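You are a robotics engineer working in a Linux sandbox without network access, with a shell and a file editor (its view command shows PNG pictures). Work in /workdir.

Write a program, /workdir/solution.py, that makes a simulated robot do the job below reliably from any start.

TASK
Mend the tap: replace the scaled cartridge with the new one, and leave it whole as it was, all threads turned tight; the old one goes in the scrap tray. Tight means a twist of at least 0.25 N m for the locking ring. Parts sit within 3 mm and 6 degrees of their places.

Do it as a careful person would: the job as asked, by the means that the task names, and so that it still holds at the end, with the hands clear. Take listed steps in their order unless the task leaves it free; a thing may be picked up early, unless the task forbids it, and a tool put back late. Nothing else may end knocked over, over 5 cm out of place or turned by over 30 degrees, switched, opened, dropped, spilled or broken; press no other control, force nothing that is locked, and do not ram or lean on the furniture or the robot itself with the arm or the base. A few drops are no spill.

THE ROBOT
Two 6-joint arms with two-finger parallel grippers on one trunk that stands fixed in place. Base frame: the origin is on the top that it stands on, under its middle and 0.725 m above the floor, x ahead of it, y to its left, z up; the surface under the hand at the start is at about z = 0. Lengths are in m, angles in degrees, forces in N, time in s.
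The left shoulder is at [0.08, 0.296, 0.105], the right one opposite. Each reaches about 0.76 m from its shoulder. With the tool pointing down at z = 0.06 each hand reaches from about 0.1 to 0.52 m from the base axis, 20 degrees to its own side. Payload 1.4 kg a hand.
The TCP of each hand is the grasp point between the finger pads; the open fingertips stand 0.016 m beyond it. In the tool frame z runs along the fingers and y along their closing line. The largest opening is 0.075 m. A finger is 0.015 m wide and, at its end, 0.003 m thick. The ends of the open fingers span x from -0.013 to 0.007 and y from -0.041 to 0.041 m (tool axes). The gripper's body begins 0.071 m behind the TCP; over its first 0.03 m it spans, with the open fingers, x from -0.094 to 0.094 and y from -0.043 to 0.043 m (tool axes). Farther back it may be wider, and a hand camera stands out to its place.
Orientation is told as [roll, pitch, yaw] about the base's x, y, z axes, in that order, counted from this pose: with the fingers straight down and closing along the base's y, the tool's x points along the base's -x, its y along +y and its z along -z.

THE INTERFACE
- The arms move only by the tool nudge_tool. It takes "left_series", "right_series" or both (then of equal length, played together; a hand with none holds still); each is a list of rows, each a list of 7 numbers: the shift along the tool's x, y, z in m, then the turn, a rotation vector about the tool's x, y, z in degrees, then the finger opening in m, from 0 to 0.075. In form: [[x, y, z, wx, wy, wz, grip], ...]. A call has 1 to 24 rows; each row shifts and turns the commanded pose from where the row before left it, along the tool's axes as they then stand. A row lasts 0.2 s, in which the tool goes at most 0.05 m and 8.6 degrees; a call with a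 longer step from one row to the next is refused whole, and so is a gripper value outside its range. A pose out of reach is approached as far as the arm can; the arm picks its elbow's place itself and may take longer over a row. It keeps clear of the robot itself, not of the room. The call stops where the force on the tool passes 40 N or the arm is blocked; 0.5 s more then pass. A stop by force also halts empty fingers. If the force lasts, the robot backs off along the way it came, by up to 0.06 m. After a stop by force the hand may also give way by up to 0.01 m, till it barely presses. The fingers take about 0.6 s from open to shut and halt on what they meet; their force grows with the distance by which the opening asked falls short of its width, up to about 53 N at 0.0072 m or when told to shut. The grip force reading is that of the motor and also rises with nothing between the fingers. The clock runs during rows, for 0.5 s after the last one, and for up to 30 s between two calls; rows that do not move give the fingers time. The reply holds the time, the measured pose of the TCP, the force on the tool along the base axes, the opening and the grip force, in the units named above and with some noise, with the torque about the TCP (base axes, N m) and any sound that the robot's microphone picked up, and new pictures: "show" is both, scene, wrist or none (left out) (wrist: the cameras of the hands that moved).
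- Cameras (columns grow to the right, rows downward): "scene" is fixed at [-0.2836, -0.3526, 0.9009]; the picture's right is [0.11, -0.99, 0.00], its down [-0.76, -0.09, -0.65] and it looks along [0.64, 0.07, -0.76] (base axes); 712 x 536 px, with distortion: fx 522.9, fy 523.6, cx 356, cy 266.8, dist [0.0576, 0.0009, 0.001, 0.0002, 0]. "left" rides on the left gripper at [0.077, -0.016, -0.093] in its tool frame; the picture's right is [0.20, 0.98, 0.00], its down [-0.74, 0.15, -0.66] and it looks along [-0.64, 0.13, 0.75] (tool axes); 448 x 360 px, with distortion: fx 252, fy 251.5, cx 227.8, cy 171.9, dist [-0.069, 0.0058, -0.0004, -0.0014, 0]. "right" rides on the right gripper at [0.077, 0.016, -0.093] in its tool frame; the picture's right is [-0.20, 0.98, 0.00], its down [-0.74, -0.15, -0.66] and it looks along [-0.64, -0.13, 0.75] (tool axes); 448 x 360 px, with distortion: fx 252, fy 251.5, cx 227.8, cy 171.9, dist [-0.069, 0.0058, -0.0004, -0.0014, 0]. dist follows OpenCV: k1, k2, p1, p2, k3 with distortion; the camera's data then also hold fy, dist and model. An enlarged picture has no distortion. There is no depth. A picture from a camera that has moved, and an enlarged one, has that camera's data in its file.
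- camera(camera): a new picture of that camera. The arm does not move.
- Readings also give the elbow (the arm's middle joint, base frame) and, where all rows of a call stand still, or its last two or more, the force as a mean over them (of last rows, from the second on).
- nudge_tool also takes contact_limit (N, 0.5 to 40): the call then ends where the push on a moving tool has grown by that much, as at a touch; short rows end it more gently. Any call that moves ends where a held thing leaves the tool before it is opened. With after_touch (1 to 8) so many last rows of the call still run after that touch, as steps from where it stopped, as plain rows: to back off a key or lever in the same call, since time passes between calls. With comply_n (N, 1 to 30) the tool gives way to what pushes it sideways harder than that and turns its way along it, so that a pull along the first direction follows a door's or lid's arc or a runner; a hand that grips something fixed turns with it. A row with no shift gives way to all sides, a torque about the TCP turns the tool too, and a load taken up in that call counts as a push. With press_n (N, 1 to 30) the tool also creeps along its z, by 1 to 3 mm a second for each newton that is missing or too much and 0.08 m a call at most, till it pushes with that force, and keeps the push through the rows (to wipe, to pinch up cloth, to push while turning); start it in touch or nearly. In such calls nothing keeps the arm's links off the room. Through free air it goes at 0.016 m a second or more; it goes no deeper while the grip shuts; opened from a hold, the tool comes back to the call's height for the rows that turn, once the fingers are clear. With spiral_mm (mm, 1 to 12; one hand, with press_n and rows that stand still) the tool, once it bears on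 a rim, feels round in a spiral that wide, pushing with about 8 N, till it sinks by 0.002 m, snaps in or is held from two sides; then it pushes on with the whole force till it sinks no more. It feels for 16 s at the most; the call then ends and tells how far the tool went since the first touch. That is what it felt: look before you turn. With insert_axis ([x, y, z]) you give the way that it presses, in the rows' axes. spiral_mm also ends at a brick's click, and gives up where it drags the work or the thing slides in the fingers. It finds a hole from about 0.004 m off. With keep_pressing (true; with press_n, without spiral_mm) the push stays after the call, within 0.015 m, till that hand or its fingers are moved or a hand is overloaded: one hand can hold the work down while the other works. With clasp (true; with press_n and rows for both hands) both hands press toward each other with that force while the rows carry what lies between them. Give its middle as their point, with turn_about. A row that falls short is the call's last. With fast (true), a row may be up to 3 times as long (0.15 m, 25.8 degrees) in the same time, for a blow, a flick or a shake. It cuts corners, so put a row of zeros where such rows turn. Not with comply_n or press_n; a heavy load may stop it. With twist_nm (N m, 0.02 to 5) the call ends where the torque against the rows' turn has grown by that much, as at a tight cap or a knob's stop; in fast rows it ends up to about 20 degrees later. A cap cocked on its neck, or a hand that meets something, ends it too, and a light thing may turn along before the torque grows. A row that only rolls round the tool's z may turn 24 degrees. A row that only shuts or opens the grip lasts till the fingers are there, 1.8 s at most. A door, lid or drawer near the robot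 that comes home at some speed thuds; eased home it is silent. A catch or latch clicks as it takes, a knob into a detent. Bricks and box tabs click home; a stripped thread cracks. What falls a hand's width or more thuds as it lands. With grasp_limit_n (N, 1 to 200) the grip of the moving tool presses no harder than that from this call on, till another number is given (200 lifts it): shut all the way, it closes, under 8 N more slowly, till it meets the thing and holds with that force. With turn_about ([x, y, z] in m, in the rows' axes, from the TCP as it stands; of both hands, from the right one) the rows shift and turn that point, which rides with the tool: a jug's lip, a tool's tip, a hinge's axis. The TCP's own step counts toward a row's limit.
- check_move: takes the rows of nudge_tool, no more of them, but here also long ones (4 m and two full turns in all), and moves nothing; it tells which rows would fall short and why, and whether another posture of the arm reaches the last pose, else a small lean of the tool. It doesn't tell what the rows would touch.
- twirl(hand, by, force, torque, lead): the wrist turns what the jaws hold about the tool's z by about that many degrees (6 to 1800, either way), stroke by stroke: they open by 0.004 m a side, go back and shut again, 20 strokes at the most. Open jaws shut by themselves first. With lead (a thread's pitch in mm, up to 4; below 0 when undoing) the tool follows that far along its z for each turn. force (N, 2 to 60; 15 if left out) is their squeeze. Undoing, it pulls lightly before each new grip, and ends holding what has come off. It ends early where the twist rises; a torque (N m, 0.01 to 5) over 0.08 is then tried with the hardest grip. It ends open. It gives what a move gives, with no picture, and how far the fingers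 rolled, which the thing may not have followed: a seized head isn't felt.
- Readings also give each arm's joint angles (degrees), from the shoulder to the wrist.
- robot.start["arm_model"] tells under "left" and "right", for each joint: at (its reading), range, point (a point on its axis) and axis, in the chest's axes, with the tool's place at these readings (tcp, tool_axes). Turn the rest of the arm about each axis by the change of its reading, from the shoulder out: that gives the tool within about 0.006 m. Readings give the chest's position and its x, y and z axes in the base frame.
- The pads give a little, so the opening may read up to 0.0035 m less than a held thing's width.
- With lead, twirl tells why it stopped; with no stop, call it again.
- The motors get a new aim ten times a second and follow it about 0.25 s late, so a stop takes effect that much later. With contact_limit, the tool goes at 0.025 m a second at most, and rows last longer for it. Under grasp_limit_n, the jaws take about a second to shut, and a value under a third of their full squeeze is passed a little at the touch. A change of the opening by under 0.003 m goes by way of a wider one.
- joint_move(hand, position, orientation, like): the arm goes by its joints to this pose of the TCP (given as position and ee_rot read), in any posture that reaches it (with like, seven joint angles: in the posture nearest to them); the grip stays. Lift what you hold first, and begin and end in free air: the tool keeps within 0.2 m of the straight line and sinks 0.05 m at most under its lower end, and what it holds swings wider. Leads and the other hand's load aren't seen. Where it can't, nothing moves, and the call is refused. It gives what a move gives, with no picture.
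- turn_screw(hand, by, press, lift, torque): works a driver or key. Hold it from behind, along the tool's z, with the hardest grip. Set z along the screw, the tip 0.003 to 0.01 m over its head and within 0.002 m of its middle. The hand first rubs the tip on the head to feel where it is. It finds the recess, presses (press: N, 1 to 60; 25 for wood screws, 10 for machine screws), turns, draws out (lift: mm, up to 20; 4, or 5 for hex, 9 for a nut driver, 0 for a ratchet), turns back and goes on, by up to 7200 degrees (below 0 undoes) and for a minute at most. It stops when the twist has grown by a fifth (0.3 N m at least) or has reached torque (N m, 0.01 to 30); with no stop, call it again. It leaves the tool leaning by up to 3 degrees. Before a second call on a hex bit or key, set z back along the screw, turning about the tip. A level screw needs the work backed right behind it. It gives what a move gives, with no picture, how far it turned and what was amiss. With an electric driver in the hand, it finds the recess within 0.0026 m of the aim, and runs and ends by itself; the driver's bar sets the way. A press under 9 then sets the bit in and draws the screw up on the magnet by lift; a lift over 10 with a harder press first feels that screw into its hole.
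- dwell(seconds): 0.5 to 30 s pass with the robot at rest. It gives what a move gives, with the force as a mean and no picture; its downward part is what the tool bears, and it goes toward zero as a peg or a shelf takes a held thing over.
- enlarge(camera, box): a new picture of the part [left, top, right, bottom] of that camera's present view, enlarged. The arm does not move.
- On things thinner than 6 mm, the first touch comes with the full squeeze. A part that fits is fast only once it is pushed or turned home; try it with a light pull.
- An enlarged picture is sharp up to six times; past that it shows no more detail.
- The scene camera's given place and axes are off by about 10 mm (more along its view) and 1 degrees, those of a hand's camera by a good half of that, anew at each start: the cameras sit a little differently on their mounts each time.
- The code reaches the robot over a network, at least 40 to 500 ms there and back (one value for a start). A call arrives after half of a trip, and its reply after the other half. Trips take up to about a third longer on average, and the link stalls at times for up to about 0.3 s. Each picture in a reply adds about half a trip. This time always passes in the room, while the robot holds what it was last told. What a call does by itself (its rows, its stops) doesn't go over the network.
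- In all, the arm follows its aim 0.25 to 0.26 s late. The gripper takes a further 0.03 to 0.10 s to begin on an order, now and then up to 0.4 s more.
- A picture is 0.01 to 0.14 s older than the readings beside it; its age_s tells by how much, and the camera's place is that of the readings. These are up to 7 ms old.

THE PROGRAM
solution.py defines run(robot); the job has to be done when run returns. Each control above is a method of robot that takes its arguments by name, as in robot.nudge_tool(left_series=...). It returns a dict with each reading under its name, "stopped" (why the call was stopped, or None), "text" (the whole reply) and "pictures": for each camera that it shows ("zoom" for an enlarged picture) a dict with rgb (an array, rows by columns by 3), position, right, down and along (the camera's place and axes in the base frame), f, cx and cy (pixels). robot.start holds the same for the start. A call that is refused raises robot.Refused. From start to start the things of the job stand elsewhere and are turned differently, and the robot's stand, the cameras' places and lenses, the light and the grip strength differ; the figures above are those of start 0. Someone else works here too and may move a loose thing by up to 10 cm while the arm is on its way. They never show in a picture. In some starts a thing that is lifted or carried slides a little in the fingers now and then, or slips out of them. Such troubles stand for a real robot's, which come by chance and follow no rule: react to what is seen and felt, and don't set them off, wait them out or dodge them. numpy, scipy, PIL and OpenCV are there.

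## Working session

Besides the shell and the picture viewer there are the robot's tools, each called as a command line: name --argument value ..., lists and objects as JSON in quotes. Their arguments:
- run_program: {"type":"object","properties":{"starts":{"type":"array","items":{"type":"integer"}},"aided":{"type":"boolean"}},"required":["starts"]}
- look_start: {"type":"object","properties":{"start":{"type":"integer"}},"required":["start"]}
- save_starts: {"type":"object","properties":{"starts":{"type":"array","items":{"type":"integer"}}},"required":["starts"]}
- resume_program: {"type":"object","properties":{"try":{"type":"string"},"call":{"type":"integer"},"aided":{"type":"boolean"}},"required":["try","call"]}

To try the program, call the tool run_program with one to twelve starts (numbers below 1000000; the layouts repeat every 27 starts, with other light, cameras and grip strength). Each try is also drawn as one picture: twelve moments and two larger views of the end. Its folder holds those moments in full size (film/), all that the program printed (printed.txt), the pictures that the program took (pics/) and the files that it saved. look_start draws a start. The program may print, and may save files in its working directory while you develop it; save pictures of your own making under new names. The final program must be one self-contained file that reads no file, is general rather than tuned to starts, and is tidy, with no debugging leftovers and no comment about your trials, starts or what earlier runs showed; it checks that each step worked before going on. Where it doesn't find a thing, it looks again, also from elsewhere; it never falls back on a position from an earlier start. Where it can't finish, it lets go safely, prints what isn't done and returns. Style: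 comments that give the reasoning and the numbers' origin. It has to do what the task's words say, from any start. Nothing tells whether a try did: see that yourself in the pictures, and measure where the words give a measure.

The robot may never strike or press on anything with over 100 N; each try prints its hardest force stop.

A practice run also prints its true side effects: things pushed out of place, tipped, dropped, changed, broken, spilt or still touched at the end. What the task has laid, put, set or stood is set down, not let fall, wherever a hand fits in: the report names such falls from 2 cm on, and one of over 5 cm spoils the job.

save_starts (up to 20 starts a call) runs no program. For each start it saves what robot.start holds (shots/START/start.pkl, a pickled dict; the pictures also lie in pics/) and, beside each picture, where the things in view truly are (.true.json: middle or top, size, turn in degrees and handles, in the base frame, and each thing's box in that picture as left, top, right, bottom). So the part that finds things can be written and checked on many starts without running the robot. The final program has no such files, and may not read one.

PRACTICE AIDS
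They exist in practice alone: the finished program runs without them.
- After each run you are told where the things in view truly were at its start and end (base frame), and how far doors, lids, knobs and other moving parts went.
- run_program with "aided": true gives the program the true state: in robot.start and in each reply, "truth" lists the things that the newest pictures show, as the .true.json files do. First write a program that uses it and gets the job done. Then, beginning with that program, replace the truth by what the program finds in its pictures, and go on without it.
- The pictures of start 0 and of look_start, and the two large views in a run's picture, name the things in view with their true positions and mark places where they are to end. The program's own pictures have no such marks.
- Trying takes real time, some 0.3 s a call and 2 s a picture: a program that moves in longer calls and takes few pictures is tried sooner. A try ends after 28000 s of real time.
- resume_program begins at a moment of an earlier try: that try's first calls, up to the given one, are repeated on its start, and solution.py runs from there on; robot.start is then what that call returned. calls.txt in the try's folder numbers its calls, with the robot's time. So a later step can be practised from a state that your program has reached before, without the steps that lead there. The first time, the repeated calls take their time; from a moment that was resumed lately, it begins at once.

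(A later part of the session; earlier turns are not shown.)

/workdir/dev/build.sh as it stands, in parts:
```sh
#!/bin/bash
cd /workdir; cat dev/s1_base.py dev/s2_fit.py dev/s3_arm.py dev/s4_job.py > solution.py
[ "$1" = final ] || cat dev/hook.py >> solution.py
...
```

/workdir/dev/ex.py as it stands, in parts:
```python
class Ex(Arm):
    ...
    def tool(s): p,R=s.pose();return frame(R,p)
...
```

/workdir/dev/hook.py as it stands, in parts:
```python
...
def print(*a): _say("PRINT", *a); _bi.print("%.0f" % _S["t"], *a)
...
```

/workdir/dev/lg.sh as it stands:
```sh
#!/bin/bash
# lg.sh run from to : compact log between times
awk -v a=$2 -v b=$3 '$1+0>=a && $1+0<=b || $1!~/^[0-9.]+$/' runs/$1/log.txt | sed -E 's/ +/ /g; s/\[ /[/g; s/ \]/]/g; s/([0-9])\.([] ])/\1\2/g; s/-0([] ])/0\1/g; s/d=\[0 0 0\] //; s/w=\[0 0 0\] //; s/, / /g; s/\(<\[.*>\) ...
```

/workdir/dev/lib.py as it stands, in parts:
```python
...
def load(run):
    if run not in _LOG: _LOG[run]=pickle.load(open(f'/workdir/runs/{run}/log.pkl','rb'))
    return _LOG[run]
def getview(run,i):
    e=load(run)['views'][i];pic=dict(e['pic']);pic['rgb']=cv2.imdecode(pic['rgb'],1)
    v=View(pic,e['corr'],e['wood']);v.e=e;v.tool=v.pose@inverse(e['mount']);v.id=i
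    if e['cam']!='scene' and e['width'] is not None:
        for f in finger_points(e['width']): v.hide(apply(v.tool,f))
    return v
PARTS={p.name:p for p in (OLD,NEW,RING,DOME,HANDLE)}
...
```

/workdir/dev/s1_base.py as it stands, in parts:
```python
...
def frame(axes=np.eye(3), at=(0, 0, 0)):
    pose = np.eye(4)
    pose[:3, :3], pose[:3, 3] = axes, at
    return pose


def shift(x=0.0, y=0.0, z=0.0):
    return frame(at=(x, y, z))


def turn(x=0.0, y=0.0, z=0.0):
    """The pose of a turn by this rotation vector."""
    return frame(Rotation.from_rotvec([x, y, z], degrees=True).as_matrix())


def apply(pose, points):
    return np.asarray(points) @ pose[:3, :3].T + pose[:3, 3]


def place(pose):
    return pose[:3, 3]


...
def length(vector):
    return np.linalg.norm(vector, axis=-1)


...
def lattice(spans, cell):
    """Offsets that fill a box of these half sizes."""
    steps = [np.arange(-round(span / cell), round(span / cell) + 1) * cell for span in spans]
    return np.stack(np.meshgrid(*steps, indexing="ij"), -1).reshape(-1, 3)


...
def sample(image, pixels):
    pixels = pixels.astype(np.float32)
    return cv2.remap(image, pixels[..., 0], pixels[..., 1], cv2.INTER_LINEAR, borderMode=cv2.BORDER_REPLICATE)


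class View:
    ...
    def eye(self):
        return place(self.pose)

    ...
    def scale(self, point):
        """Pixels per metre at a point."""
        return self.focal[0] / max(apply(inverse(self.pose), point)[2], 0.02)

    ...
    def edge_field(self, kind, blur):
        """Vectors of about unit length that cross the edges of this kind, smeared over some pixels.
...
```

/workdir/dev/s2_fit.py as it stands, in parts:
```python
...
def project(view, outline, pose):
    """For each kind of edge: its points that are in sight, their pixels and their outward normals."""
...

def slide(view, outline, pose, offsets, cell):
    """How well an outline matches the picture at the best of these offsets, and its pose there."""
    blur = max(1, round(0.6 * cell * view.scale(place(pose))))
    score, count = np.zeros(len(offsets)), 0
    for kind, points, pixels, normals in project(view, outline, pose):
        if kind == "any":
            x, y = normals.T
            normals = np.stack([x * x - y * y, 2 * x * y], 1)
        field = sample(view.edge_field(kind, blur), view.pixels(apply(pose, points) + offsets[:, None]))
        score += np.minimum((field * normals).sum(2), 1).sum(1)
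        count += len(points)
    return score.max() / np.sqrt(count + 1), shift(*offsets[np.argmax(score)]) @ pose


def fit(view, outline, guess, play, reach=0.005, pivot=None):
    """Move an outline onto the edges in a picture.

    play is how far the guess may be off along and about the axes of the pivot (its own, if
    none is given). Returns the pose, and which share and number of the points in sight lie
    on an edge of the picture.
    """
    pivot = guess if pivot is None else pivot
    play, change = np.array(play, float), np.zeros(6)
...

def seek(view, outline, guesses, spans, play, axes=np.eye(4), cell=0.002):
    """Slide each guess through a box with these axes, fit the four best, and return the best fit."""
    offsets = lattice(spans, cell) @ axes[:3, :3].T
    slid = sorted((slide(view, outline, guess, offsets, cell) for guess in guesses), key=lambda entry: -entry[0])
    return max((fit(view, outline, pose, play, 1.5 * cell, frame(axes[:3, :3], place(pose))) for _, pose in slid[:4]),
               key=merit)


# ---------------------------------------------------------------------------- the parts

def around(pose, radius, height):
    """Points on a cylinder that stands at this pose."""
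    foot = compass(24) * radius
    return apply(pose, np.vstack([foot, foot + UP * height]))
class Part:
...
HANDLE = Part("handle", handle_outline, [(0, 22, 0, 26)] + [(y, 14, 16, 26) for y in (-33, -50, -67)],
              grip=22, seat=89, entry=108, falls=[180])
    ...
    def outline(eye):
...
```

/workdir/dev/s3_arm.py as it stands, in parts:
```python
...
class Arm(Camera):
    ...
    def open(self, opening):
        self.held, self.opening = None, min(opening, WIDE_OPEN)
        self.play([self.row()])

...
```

View /tmp/m.png

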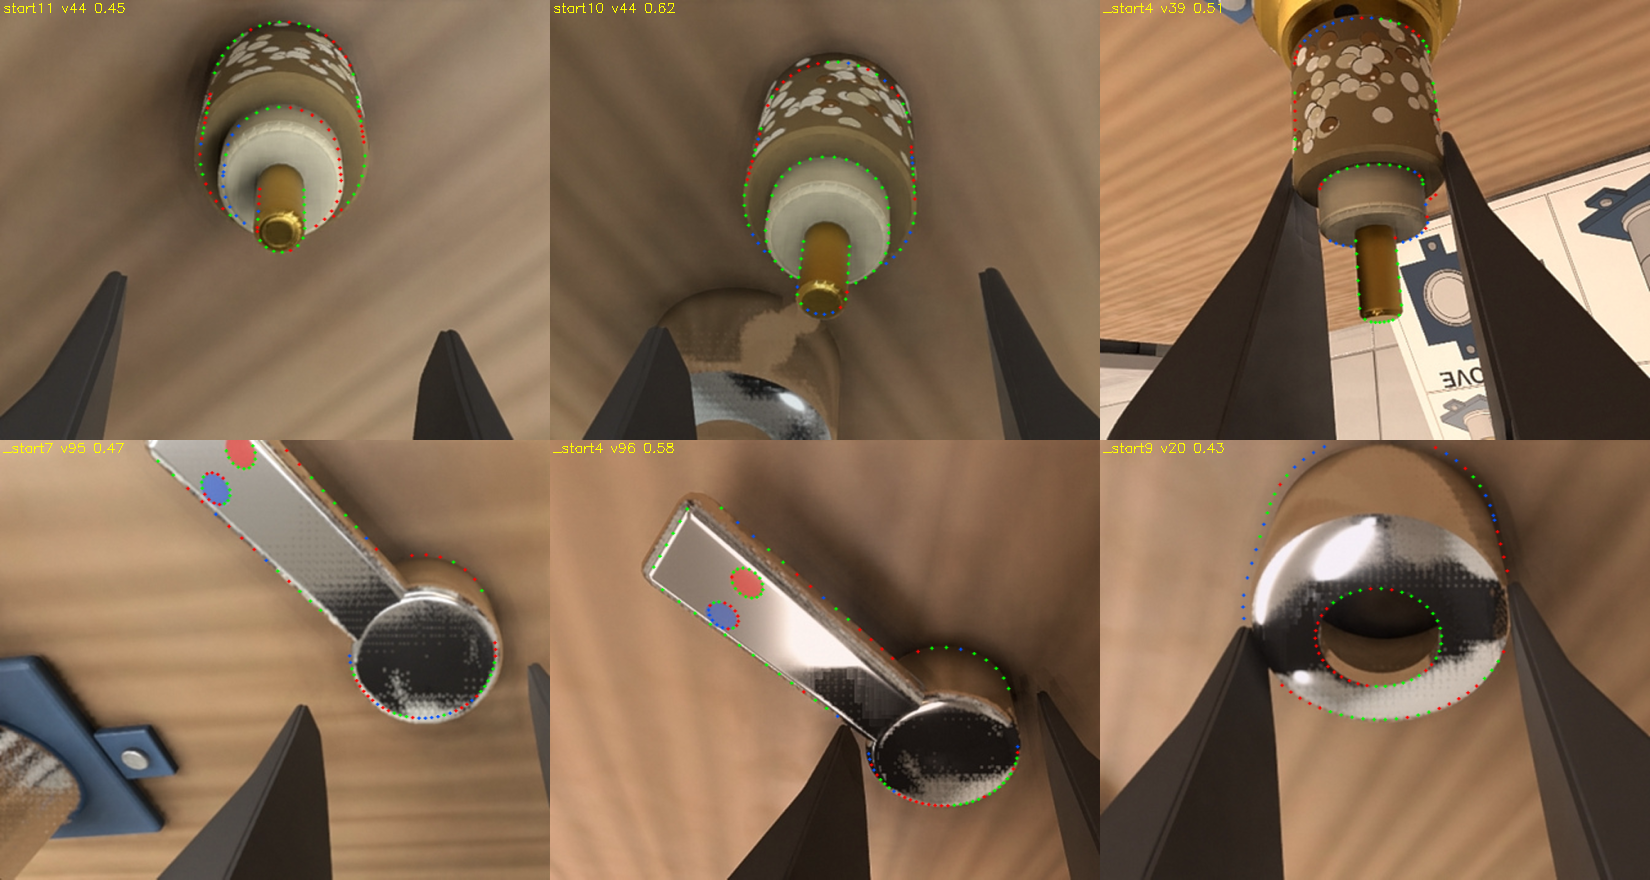

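```bash
cd /workdir; python3 - <<'E'
s=open('dev/s2_fit.py').read()
a=s.index('def slide('); b=s.index('def fit(')
s=s[:a]+'''def slide(view, outline, pose, offsets, cell):
    """How well an outline matches the picture at each of these offsets."""
    blur = max(1, round(0.6 * cell * view.scale(place(pose))))
    score, count = np.zeros(len(offsets)), 0
    for kind, points, pixels, normals in project(view, outline, pose):
        if kind == "any":
            x, y = normals.T
            normals = np.stack([x * x - y * y, 2 * x * y], 1)
        field = sample(view.edge_field(kind, blur), view.pixels(apply(pose, points) + offsets[:, None]))
        score += np.minimum((field * normals).sum(2), 1).sum(1)
        count += len(points)
    return score / np.sqrt(count + 1)


'''+s[b:]
a=s.index('def seek('); b=s.index('# ---------------------------------------------------------------------------- the parts')
s=s[:a]+'''def seek(view, outline, guesses, spans, play, axes=np.eye(4), cell=0.002):
    """Slide each guess through a box with these axes, fit from the best places, and return the best fit."""
    offsets = lattice(spans, cell) @ axes[:3, :3].T
    scores, fits = np.array([slide(view, outline, guess, offsets, cell) for guess in guesses]), []
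    while len(fits) < K and np.isfinite(scores).any():  # mirror images in the chrome make false optima
        which, where = np.unravel_index(np.argmax(scores), scores.shape)
        scores[which, length(offsets - offsets[where]) < SEP * cell] = -np.inf
        pose = shift(*offsets[where]) @ guesses[which]
        fits.append(fit(view, outline, pose, play, RE * cell, frame(axes[:3, :3], place(pose))))
    return max(fits, key=merit)


'''+s[b:]
open('dev/s2_fit.py','w').write(s)
E
cat > dev/u4.py <<'E'
exec(open('/workdir/dev/lib.py').read())
import os,collections
items=[]
for run in sorted(os.listdir('/workdir/runs')):
    if run[:3]!='014': continue
    L=load(run)
    for i,e in enumerate(L['views']):
        if e['where'][-1] in('take','track_held'):
            f=[f for f in L['fits'] if f['v']==i and f['name']!='outline'][0]
            part=[p for p in PARTS.values() if p.outline.__name__==f['name']][0]
            if e['where'][-1]=='take' or i%2: items.append((run,i,part,f))
print(len(items))
views={(r,i):getview(r,i) for r,i,p,f in items}
rng=np.random.default_rng(0); J=rng.uniform(-1,1,(len(items),3))
for var in sys.argv[1:]:
    K,SEP,RE=map(float,var.split(','));t=time.time();S=collections.defaultdict(list);D=collections.defaultdict(list);prev=None
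    for (run,i,part,f),j in zip(items,J):
        v=views[run,i]
        if v.e['where'][-1]=='track_held':
            g=[v.tool@shift(j[0]*.002,0,j[2]*.004)@turn(y=s)@v.e['hold']@turn(z=y) for s in (0,-10,10,-20,20) for y in ((0,-6,6) if part is HANDLE else (0,))]
            P,sh,c=seek(v,part.outline,g,(.006,0,.024),[.002,.0005,.002,.7,3,3],v.tool)
        else:
            P,sh,c=seek(v,part.outline,[shift(*j*.003)@f['guess']@turn(z=y) for y in ((0,-5,5,-10,10) if part is HANDLE else (0,))],(.012,)*3,[.003]*3+[1.2,1.2,3])
            if prev and prev[:2]==(run,i-1) and sh>.3: D[part.name].append(length(apply(P,part.middle)-apply(prev[2],part.middle))*1000)
            prev=(run,i,P)
        S[part.name].append(sh)
    print(var,'%.0fs'%(time.time()-t),*[f"{k[:4]} {np.mean(s):.2f}/{np.percentile(s,10):.2f} d{np.mean(D[k]):.1f}" for k,s in S.items()],sep=' | ')
E
(python3 dev/u4.py 1,1.5,1.5 6,1.5,1.5 6,1.5,.7 &  python3 dev/u4.py 1,1.5,.7 6,1.5,1 6,2.1,.7; wait)
```

```text
157
1,1.5,1.5 | 27s | lock 0.91/0.84 d0.9 | scal 0.58/0.44 d3.1 | new  0.87/0.86 d1.4 | cove 0.82/0.72 d0.9 | hand 0.65/0.50 d1.6
6,1.5,1.5 | 47s | lock 0.92/0.84 d0.9 | scal 0.66/0.60 d2.2 | new  0.89/0.87 d1.5 | cove 0.83/0.77 d0.8 | hand 0.73/0.62 d1.0
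6,1.5,.7 | 50s | lock 0.92/0.85 d0.9 | scal 0.66/0.59 d2.6 | new  0.89/0.87 d1.5 | cove 0.83/0.77 d0.8 | hand 0.71/0.58 d1.4
157
1,1.5,.7 | 28s | lock 0.91/0.84 d0.9 | scal 0.58/0.43 d3.5 | new  0.87/0.86 d1.4 | cove 0.82/0.68 d1.2 | hand 0.64/0.49 d2.0
6,1.5,1 | 48s | lock 0.92/0.85 d0.9 | scal 0.66/0.59 d2.3 | new  0.89/0.87 d1.5 | cove 0.83/0.77 d0.8 | hand 0.72/0.61 d1.1
6,2.1,.7 | 49s | lock 0.92/0.85 d0.9 | scal 0.66/0.59 d2.6 | new  0.89/0.86 d1.5 | cove 0.83/0.76 d0.8 | hand 0.71/0.58 d1.1
```

```bash
cd /workdir; sed -i 's/len(fits) < K and/len(fits) < 6 and/; s/< SEP \* cell/< 1.5 * cell/; s/play, RE \* cell/play, 1.5 * cell/' dev/s2_fit.py
grep -h -o "heard[^#]\{0,60\}" runs/014_*/log.txt | sort | uniq -c | sort -rn | head; grep -h -o "stopped in row [0-9]* .*" runs/014_*/log.txt | sed -E 's/[0-9.]+/N/g' | cut -c1-170| sort | uniq -c | sort -rn | head; grep -h "left the tool" runs/014_*/log.txt | cut -c1-330; python3 - <<'E'
import pickle
s=pickle.load(open('/workdir/shots/0/start.pkl','rb'));print([k for k in s])
E
dev/lg.sh 014_start4 386 416 200 | grep -v "fit v"
```

```text
     23 heard: pop
      3 heard: snap
      1 heard: snap stopped in row 5 (right hand): the force on the tool 
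      1 heard: snap stopped in row 4 (right hand): the force on the tool 
    119 stopped in row N (right hand): the force on the tool changed by as much as was asked; the commanded pose now lies on the row's line, as far along as t
      8 stopped in row N (left hand): the force on the tool changed by as much as was asked; the commanded pose now lies on the row's line, as far along as th
      6 stopped in row N (right hand): the torque grew by the amount asked; the commanded pose is now the measured one
      2 stopped in row N (right hand): the held thing left the tool; the commanded pose is now the measured one
  35.5    #36 r 13r d=[-150.3 -140.9  -18.1] w=[ -0.3  -4.  -21.2] g=0  -> p=[ 156.7 -109.3  167.6] e=[6.9, -9.9, 27.3] F=[0.1, -1.4, -1.3] Tz=0.02 o=9.2 stopped in row 9 (right hand): the held thing left the tool; the commanded pose is now the measured one
  49.9    #51 r 1r d=[ 1.3 -4.1 12.4] w=[-0.1  0.6  0.1] g=0  -> p=[ 427.2 -379.9   51.6] e=[3.5, -0.1, -12.1] F=[1.3, 0.2, 2.2] Tz=-0.04 o=21.8 stopped in row 1 (right hand): the held thing left the tool; the commanded pose is now the measured one
['stopped', 'text', 'time', 'left_position', 'left_ee_rot', 'left_wrist_force', 'left_ft_torque', 'left_opening', 'left_grasp_force', 'left_joint angles', 'left_elbow', 'right_position', 'right_ee_rot', 'right_wrist_force', 'right_ft_torque', 'right_opening', 'right_grasp_force', 'right_joint angles', 'right_elbow', 'chest position', 'chest axes', 'pictures', 'arm_model']
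 387.6 #331 r 12r d=[-61.6 -146.9 -88.5] w=[3.6 -0.7 14.1] g=0 -> p=[367.6 -193 150] e=[1.4 -1.8 30.1] F=[-4.2 -0.8 -2.5] Tz=-0.01 o=56.7
 388.9 #334 r 2r d=[-2.2 -0.8 12.4] w=[0 0.9 0.2] g=0 -> p=[371.1 -192.6 140.9] e=[1.7 -1.1 30.1] F=[-3.0 -0.1 0.3] Tz=-0.03 o=56.7
 389.7 #335 r 1r d=[0.6 1.6 3] w=[0.4 0.1 0.1] g=0 -> p=[370.4 -191.7 137.6] e=[1.6 -0.7 30.1] F=[-0.7 0.0 -0.6] Tz=0.01 o=56.7
 390.8 #336 r 3r d=[0 0.4 25.7] w=[0.3 -0.3 0.1] g=0 -> p=[370.5 -190.5 108.8] e=[1.2 -0.5 29.7] F=[2.7 0.1 0.7] Tz=-0.02 o=56.7
 391.6 #337 r 1r d=[0.3 0.1 -3.2] w=[-0.1 -0.5 -0.3] g=0 -> p=[370.7 -190.7 110.6] e=[1.3 -0.9 29.9] F=[1.8 0.0 -0.3] Tz=0.01 o=56.7
 392.7 #340 r 1r d=[1.2 -0.4 3.2] w=[0 -0.2 -0.3] g=0 -> p=[369.8 -191.8 109.3] e=[1.3 -1.3 30.1] F=[4.1 2.2 1.0] Tz=-0.02 o=56.7
 393.5 #341 r 1r d=[0.2 0.9 1.7] w=[0.1 0.2 0] g=0 -> p=[368.6 -190.8 107.3] e=[1.2 -1.2 30.3] F=[4.9 0.7 1.2] Tz=0.03 o=56.7
 394.2 #342 r 1r d=[-0.4 -0.6 -0.3] w=[0 0.1 0.2] g=0 -> p=[368.7 -191.8 106.7] e=[1.2 -1.1 30.2] F=[-0.3 -0.1 -0.5] Tz=0.01 o=56.7
 395.0 #343 r 1r d=[-0.9 0.4 -0.9] w=[0 0 0.1] g=0 -> p=[368.9 -191.2 107.2] e=[1.2 -1.2 30.3] F=[-0.8 0.2 -1.4] Tz=0.0 o=56.7
 395.0 PRESS [19.1 30.6 -999.3] 0.042 9
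 396.6 #344 r 5r d=[-0.2 -0.1 19] g=0 cl9 -> p=[369.8 -191.1 93.6] e=[1.0 -1.6 30.3] F=[0.3 -0.5 0.0] Tz=-0.04 o=56.7
 398.2 #345 r 5r d=[0.3 0.6 19] w=[-0.2 0.4 0] g=0 cl9 -> p=[369.2 -191.4 88.9] e=[0.9 -1.7 30.3] F=[-4.2 -1.8 -1.1] Tz=0.03 o=56.7 STOP5
 399.9 #346 r 5r d=[-0.5 0.6 19] w=[-0.3 0.5 0] g=0 cl9 -> p=[369.4 -191.8 86.6] e=[0.9 -1.4 30.3] F=[-0.9 -1.1 -0.2] Tz=0.0 o=56.7 STOP5
 401.3 #347 r 5r d=[-0.7 1.1 19] w=[-0.3 0.2 0] g=0 cl9 -> p=[369.3 -192 86.2] e=[1.0 -0.9 30.3] F=[-3.0 -1.0 -0.2] Tz=-0.01 o=56.7 STOP5
 401.3 LIFT right <[372.3 -187.1 1][2 0.5 -44.9]> 0.087
 402.7 #348 r 4r d=[0.4 0 -23.3] g=0 -> p=[370.2 -191.4 106.5] e=[1.5 0.0 30.2] F=[-2.2 -1.1 -1.7] Tz=-0.03 o=56.7
 403.4 #349 r 1r d=[0.8 0.8 -6.1] w=[0.3 -1.1 0] g=0 -> p=[369.9 -190.8 112.8] e=[1.5 -1.2 30.2] F=[1.0 0.2 0.2] Tz=-0.03 o=56.7
 404.5 #352 r 1r d=[1 -1.3 5.6] w=[0.3 -2.9 0.2] g=0 -> p=[369.3 -191.8 108.5] e=[1.2 -4.0 30.1] F=[2.4 0.4 0.5] Tz=0.02 o=56.7
 405.3 #353 r 1r d=[0 0 1.3] w=[0 -0.1 0.1] g=0 -> p=[368.8 -191.5 107.1] e=[1.2 -3.9 30.1] F=[1.3 0.4 0.0] Tz=0.0 o=56.7
 406.0 #354 r 1r d=[-0.4 -0.5 -0.1] w=[0 -0.2 0.1] g=0 -> p=[368.6 -191.5 106.6] e=[1.2 -4.2 29.9] F=[1.9 0.6 -0.2] Tz=0.02 o=56.7
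 406.8 #355 r 1r d=[-0.6 -0.6 -0.6] w=[0 0.1 -0.1] g=0 -> p=[368.6 -191.6 106.6] e=[1.2 -4.2 29.9] F=[-0.2 0.5 1.1] Tz=-0.02 o=56.7
 406.8 PRESS [18.2 31 -999.4] 0.042 9
 408.4 #356 r 5r d=[0.8 -0.1 19] g=0 cl9 -> p=[369 -192.2 104.7] e=[1.1 -4.9 29.9] F=[2.4 0.8 0.6] Tz=-0.02 o=56.7 STOP5
 409.9 #357 r 5r d=[0.9 0.7 19] w=[-0.1 0.7 0] g=0 cl9 -> p=[369.9 -192.6 87.9] e=[1.3 -4.1 29.8] F=[0.5 0.2 1.0] Tz=0.01 o=56.7
 411.5 #358 r 5r d=[0.8 1.8 19] w=[0.1 -0.1 -0.1] g=0 cl9 -> p=[369.2 -191.4 74.5] e=[1.1 -4.1 30.0] F=[1.2 -0.1 5.4] Tz=0.01 o=56.7 heard: snap
 412.8 #359 r 5r d=[0.4 0.7 19] w=[-0.1 -0.1 0.1] g=0 cl9 -> p=[369.1 -191.9 74.7] e=[0.9 -4.5 30.0] F=[-4.3 -2.0 1.6] Tz=0.0 o=56.7 STOP4
 412.8 LET_GO right
 413.8 #360 r 1r g=71 -> p=[369.3 -190.2 74.1] e=[1.0 -4.3 30.1] F=[-0.5 -0.7 -0.7] Tz=0.01 o=71.5
 414.9 #361 r 3r d=[-1.4 0.2 -38] g=71 -> p=[367.8 -191.4 107.5] e=[1.4 -3.5 29.9] F=[0.8 -0.8 -1.4] Tz=-0.01 o=71.5
 414.9 = <[370.7 -190.5 53.4][2.1 -1.1 -15]>
 414.9 SITS cover dome
 414.9 = (0.0003619,-0.001662)
 414.9 PRINT cover dome sits (np.float64(0.00036187119570083026) np.float64(-0.0016616480639496465))
 414.9 REFIT handle
 414.9 PICK_UP right handle
 414.9 LOCATE right handle
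 414.9 HOVER right [303.9 -383.6 0]
```

```bash
cd /workdir; for r in 1 2 4 5 7 14; do echo "$r: $(grep -A12 'SITS locking' runs/014_start$r/log.txt | grep -E '= \(' | sed -E 's/.*\(([-0-9.e]+),.*/\1/' | awk '{printf "%.1f ",$1*1000+2}')"; done; dev/lg.sh 014_start4 349 371 200 | grep -v "fit v"; dev/lg.sh 014_start4 120 142 200 | grep -v "fit v"
```

```text
1: 0.5 1.2 2.2 3.0 3.9 4.6 5.6 4.8 4.2 3.3 3.0 2.3 1.9 1.4 0.8 0.3 -0.3 
2: 0.7 1.3 2.2 3.0 3.7 4.8 5.5 4.9 3.7 2.9 2.4 2.1 1.5 1.0 0.6 0.0 -0.4 
4: 0.6 1.3 2.3 3.0 3.9 4.8 5.7 4.8 4.1 3.2 2.7 2.3 1.7 1.3 0.8 0.2 -0.3 
5: -0.1 0.9 1.7 2.5 3.4 4.2 5.2 4.5 3.7 3.0 2.4 1.9 1.7 0.9 0.6 0.2 -0.5 
7: 0.5 1.4 2.0 3.0 3.8 4.8 5.5 4.6 3.8 3.0 2.5 2.1 1.4 1.0 0.5 0.1 -0.1 
14: 0.2 1.1 1.9 2.7 3.6 4.4 5.2 5.1 4.2 3.4 3.1 2.5 1.9 1.4 0.8 0.3 -0.1 
 350.3 #296 r 6r w=[0 0 -120.4] g=68 -> p=[367.7 -189.8 75.7] e=[-1.1 -1.2 118.9] F=[2.4 0.5 -0.4] Tz=-0.06 o=68.1
 350.3 SITS locking ring
 350.3 = (-0.001249,0.002289)
 351.5 #298 r 1r d=[0.6 -2.1 -2] w=[0.4 -0.3 0] g=68 -> p=[367.9 -189.4 76.5] e=[-1.5 -1.6 119.3] F=[0.1 0.3 -1.3] Tz=-0.01 o=68.1
 352.3 #299 r 1r d=[-0.9 -0.2 -1.4] w=[0 0 0.3] g=68 -> p=[368.1 -188.2 77] e=[-1.6 -1.6 119.4] F=[-0.2 0.0 -0.8] Tz=-0.01 o=68.1
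 353.8 #300 r 1r g=0 gl50 -> p=[368.9 -187.5 77.5] e=[-1.8 -1.7 119.4] F=[-0.7 -0.9 -0.6] Tz=0.06 o=49.6
 353.8 = -0.001249
 354.5 #301 r 1r d=[0 0 3] g=0 -> p=[369.2 -187.4 77.3] e=[-1.8 -1.7 119.4] F=[0.3 -1.0 1.3] Tz=0.03 o=49.6
 359.9 #302 r 24r w=[0 0 120] g=0 tw0.45 -> p=[373.3 -191.4 77.5] e=[1.5 -1.9 -0.1] F=[-0.8 -1.6 1.3] Tz=0.09 o=49.4
 359.9 REGRIP_RING 100
 360.8 #303 r 1r g=68 -> p=[371.1 -188.9 78] e=[2.3 -1.4 0.0] F=[-0.1 0.5 0.6] Tz=0.04 o=68.5
 362.6 #304 r 6r w=[0 0 -119.6] g=68 -> p=[368.7 -187.7 76.6] e=[-1.8 -1.8 118.5] F=[3.6 1.2 1.1] Tz=-0.05 o=68.5
 362.6 SITS locking ring
 362.6 = (-0.001776,0.003143)
 363.7 #306 r 1r d=[2 -0.5 -0.6] w=[-0.3 0.3 0] g=68 -> p=[368.3 -189 77] e=[-1.4 -1.7 118.8] F=[-0.1 -1.5 -0.7] Tz=-0.02 o=68.5
 365.2 #307 r 1r g=0 gl50 -> p=[369.4 -188.4 77.6] e=[-1.7 -1.7 118.8] F=[0.4 -0.5 0.2] Tz=-0.05 o=49.6
 365.2 = -0.001776
 365.9 #308 r 1r d=[0 0 3] g=0 -> p=[369.5 -188 77.4] e=[-1.7 -1.7 118.9] F=[0.6 -0.2 2.8] Tz=-0.07 o=49.6
 369.3 #309 r 24r w=[0 0 120] g=0 tw0.45 -> p=[371.9 -189.8 76.9] e=[-0.3 -2.2 64.4] F=[0.2 0.7 0.1] Tz=-0.12 o=49.6 STOP13
 369.3 LET_GO right
 370.1 #310 r 1r g=64 -> p=[372 -190 76.8] e=[-0.3 -2.2 64.4] F=[1.4 1.1 0.0] Tz=-0.06 o=64.5
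 120.9 #106 r 1r g=68 -> p=[367.5 -190.2 83.2] e=[-0.8 -3.1 118.5] F=[0.3 1.1 0.7] Tz=0.0 o=67.5
 123.3 #107 r 9r w=[0 0 198.8] g=68 -> p=[371.5 -195.4 84.6] e=[1.3 1.5 -79.8] F=[-2.0 0.4 -0.6] Tz=0.03 o=67.5
 123.3 SITS locking ring
 123.3 = (0.002765,0.0002824)
 124.6 #109 r 1r d=[2.2 0.2 0.5] w=[0.3 -0.1 0] g=68 -> p=[370.7 -193.8 84] e=[1.2 1.5 -80.1] F=[1.0 0.3 0.5] Tz=0.06 o=67.5
 126.1 #110 r 1r g=0 gl50 -> p=[371.4 -194.3 84] e=[1.2 1.6 -80.2] F=[0.8 -0.2 -0.2] Tz=0.04 o=48.9
 126.1 = 0.002765
 130.1 #111 r 17r w=[0 0 -199] g=0 -> p=[370.3 -189.8 82.5] e=[-1.7 -2.4 118.2] F=[2.1 0.8 0.7] Tz=-0.05 o=49.1
 130.1 REGRIP_RING -100
 131.0 #112 r 1r g=68 -> p=[370.9 -192.3 83.6] e=[-1.6 -1.3 118.5] F=[1.4 0.1 0.5] Tz=0.0 o=68.2
 133.4 #113 r 9r w=[0 0 199.4] g=68 -> p=[370.5 -193.2 84.4] e=[0.9 1.5 -80.0] F=[3.0 1.3 1.9] Tz=0.03 o=68.2
 133.4 SITS locking ring
 133.4 = (0.003674,0.005479)
 135.5 #115 r 1r g=0 gl50 -> p=[371 -193.2 84.5] e=[1.2 1.5 -80.8] F=[1.2 0.1 0.4] Tz=-0.02 o=49.5
 135.5 = 0.003674
 139.4 #116 r 17r w=[0 0 -199.8] g=0 -> p=[370.7 -190.1 82.1] e=[-1.6 -1.9 118.5] F=[2.8 1.8 -0.2] Tz=-0.02 o=49.5
 139.4 PRESS [-11.8 -28.5 999.5] 0.01 7
 141.0 #117 r 5r d=[-0.2 -0.1 -17] g=0 cl7 -> p=[368.5 -192.8 96.1] e=[-1.0 -1.8 118.6] F=[0.5 0.8 -0.8] Tz=-0.01 o=49.5
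 141.0 = False
 141.0 LIFT right <[371.8 -192.5 3.7][1.6 0.7 -44.9]> 0.116
```

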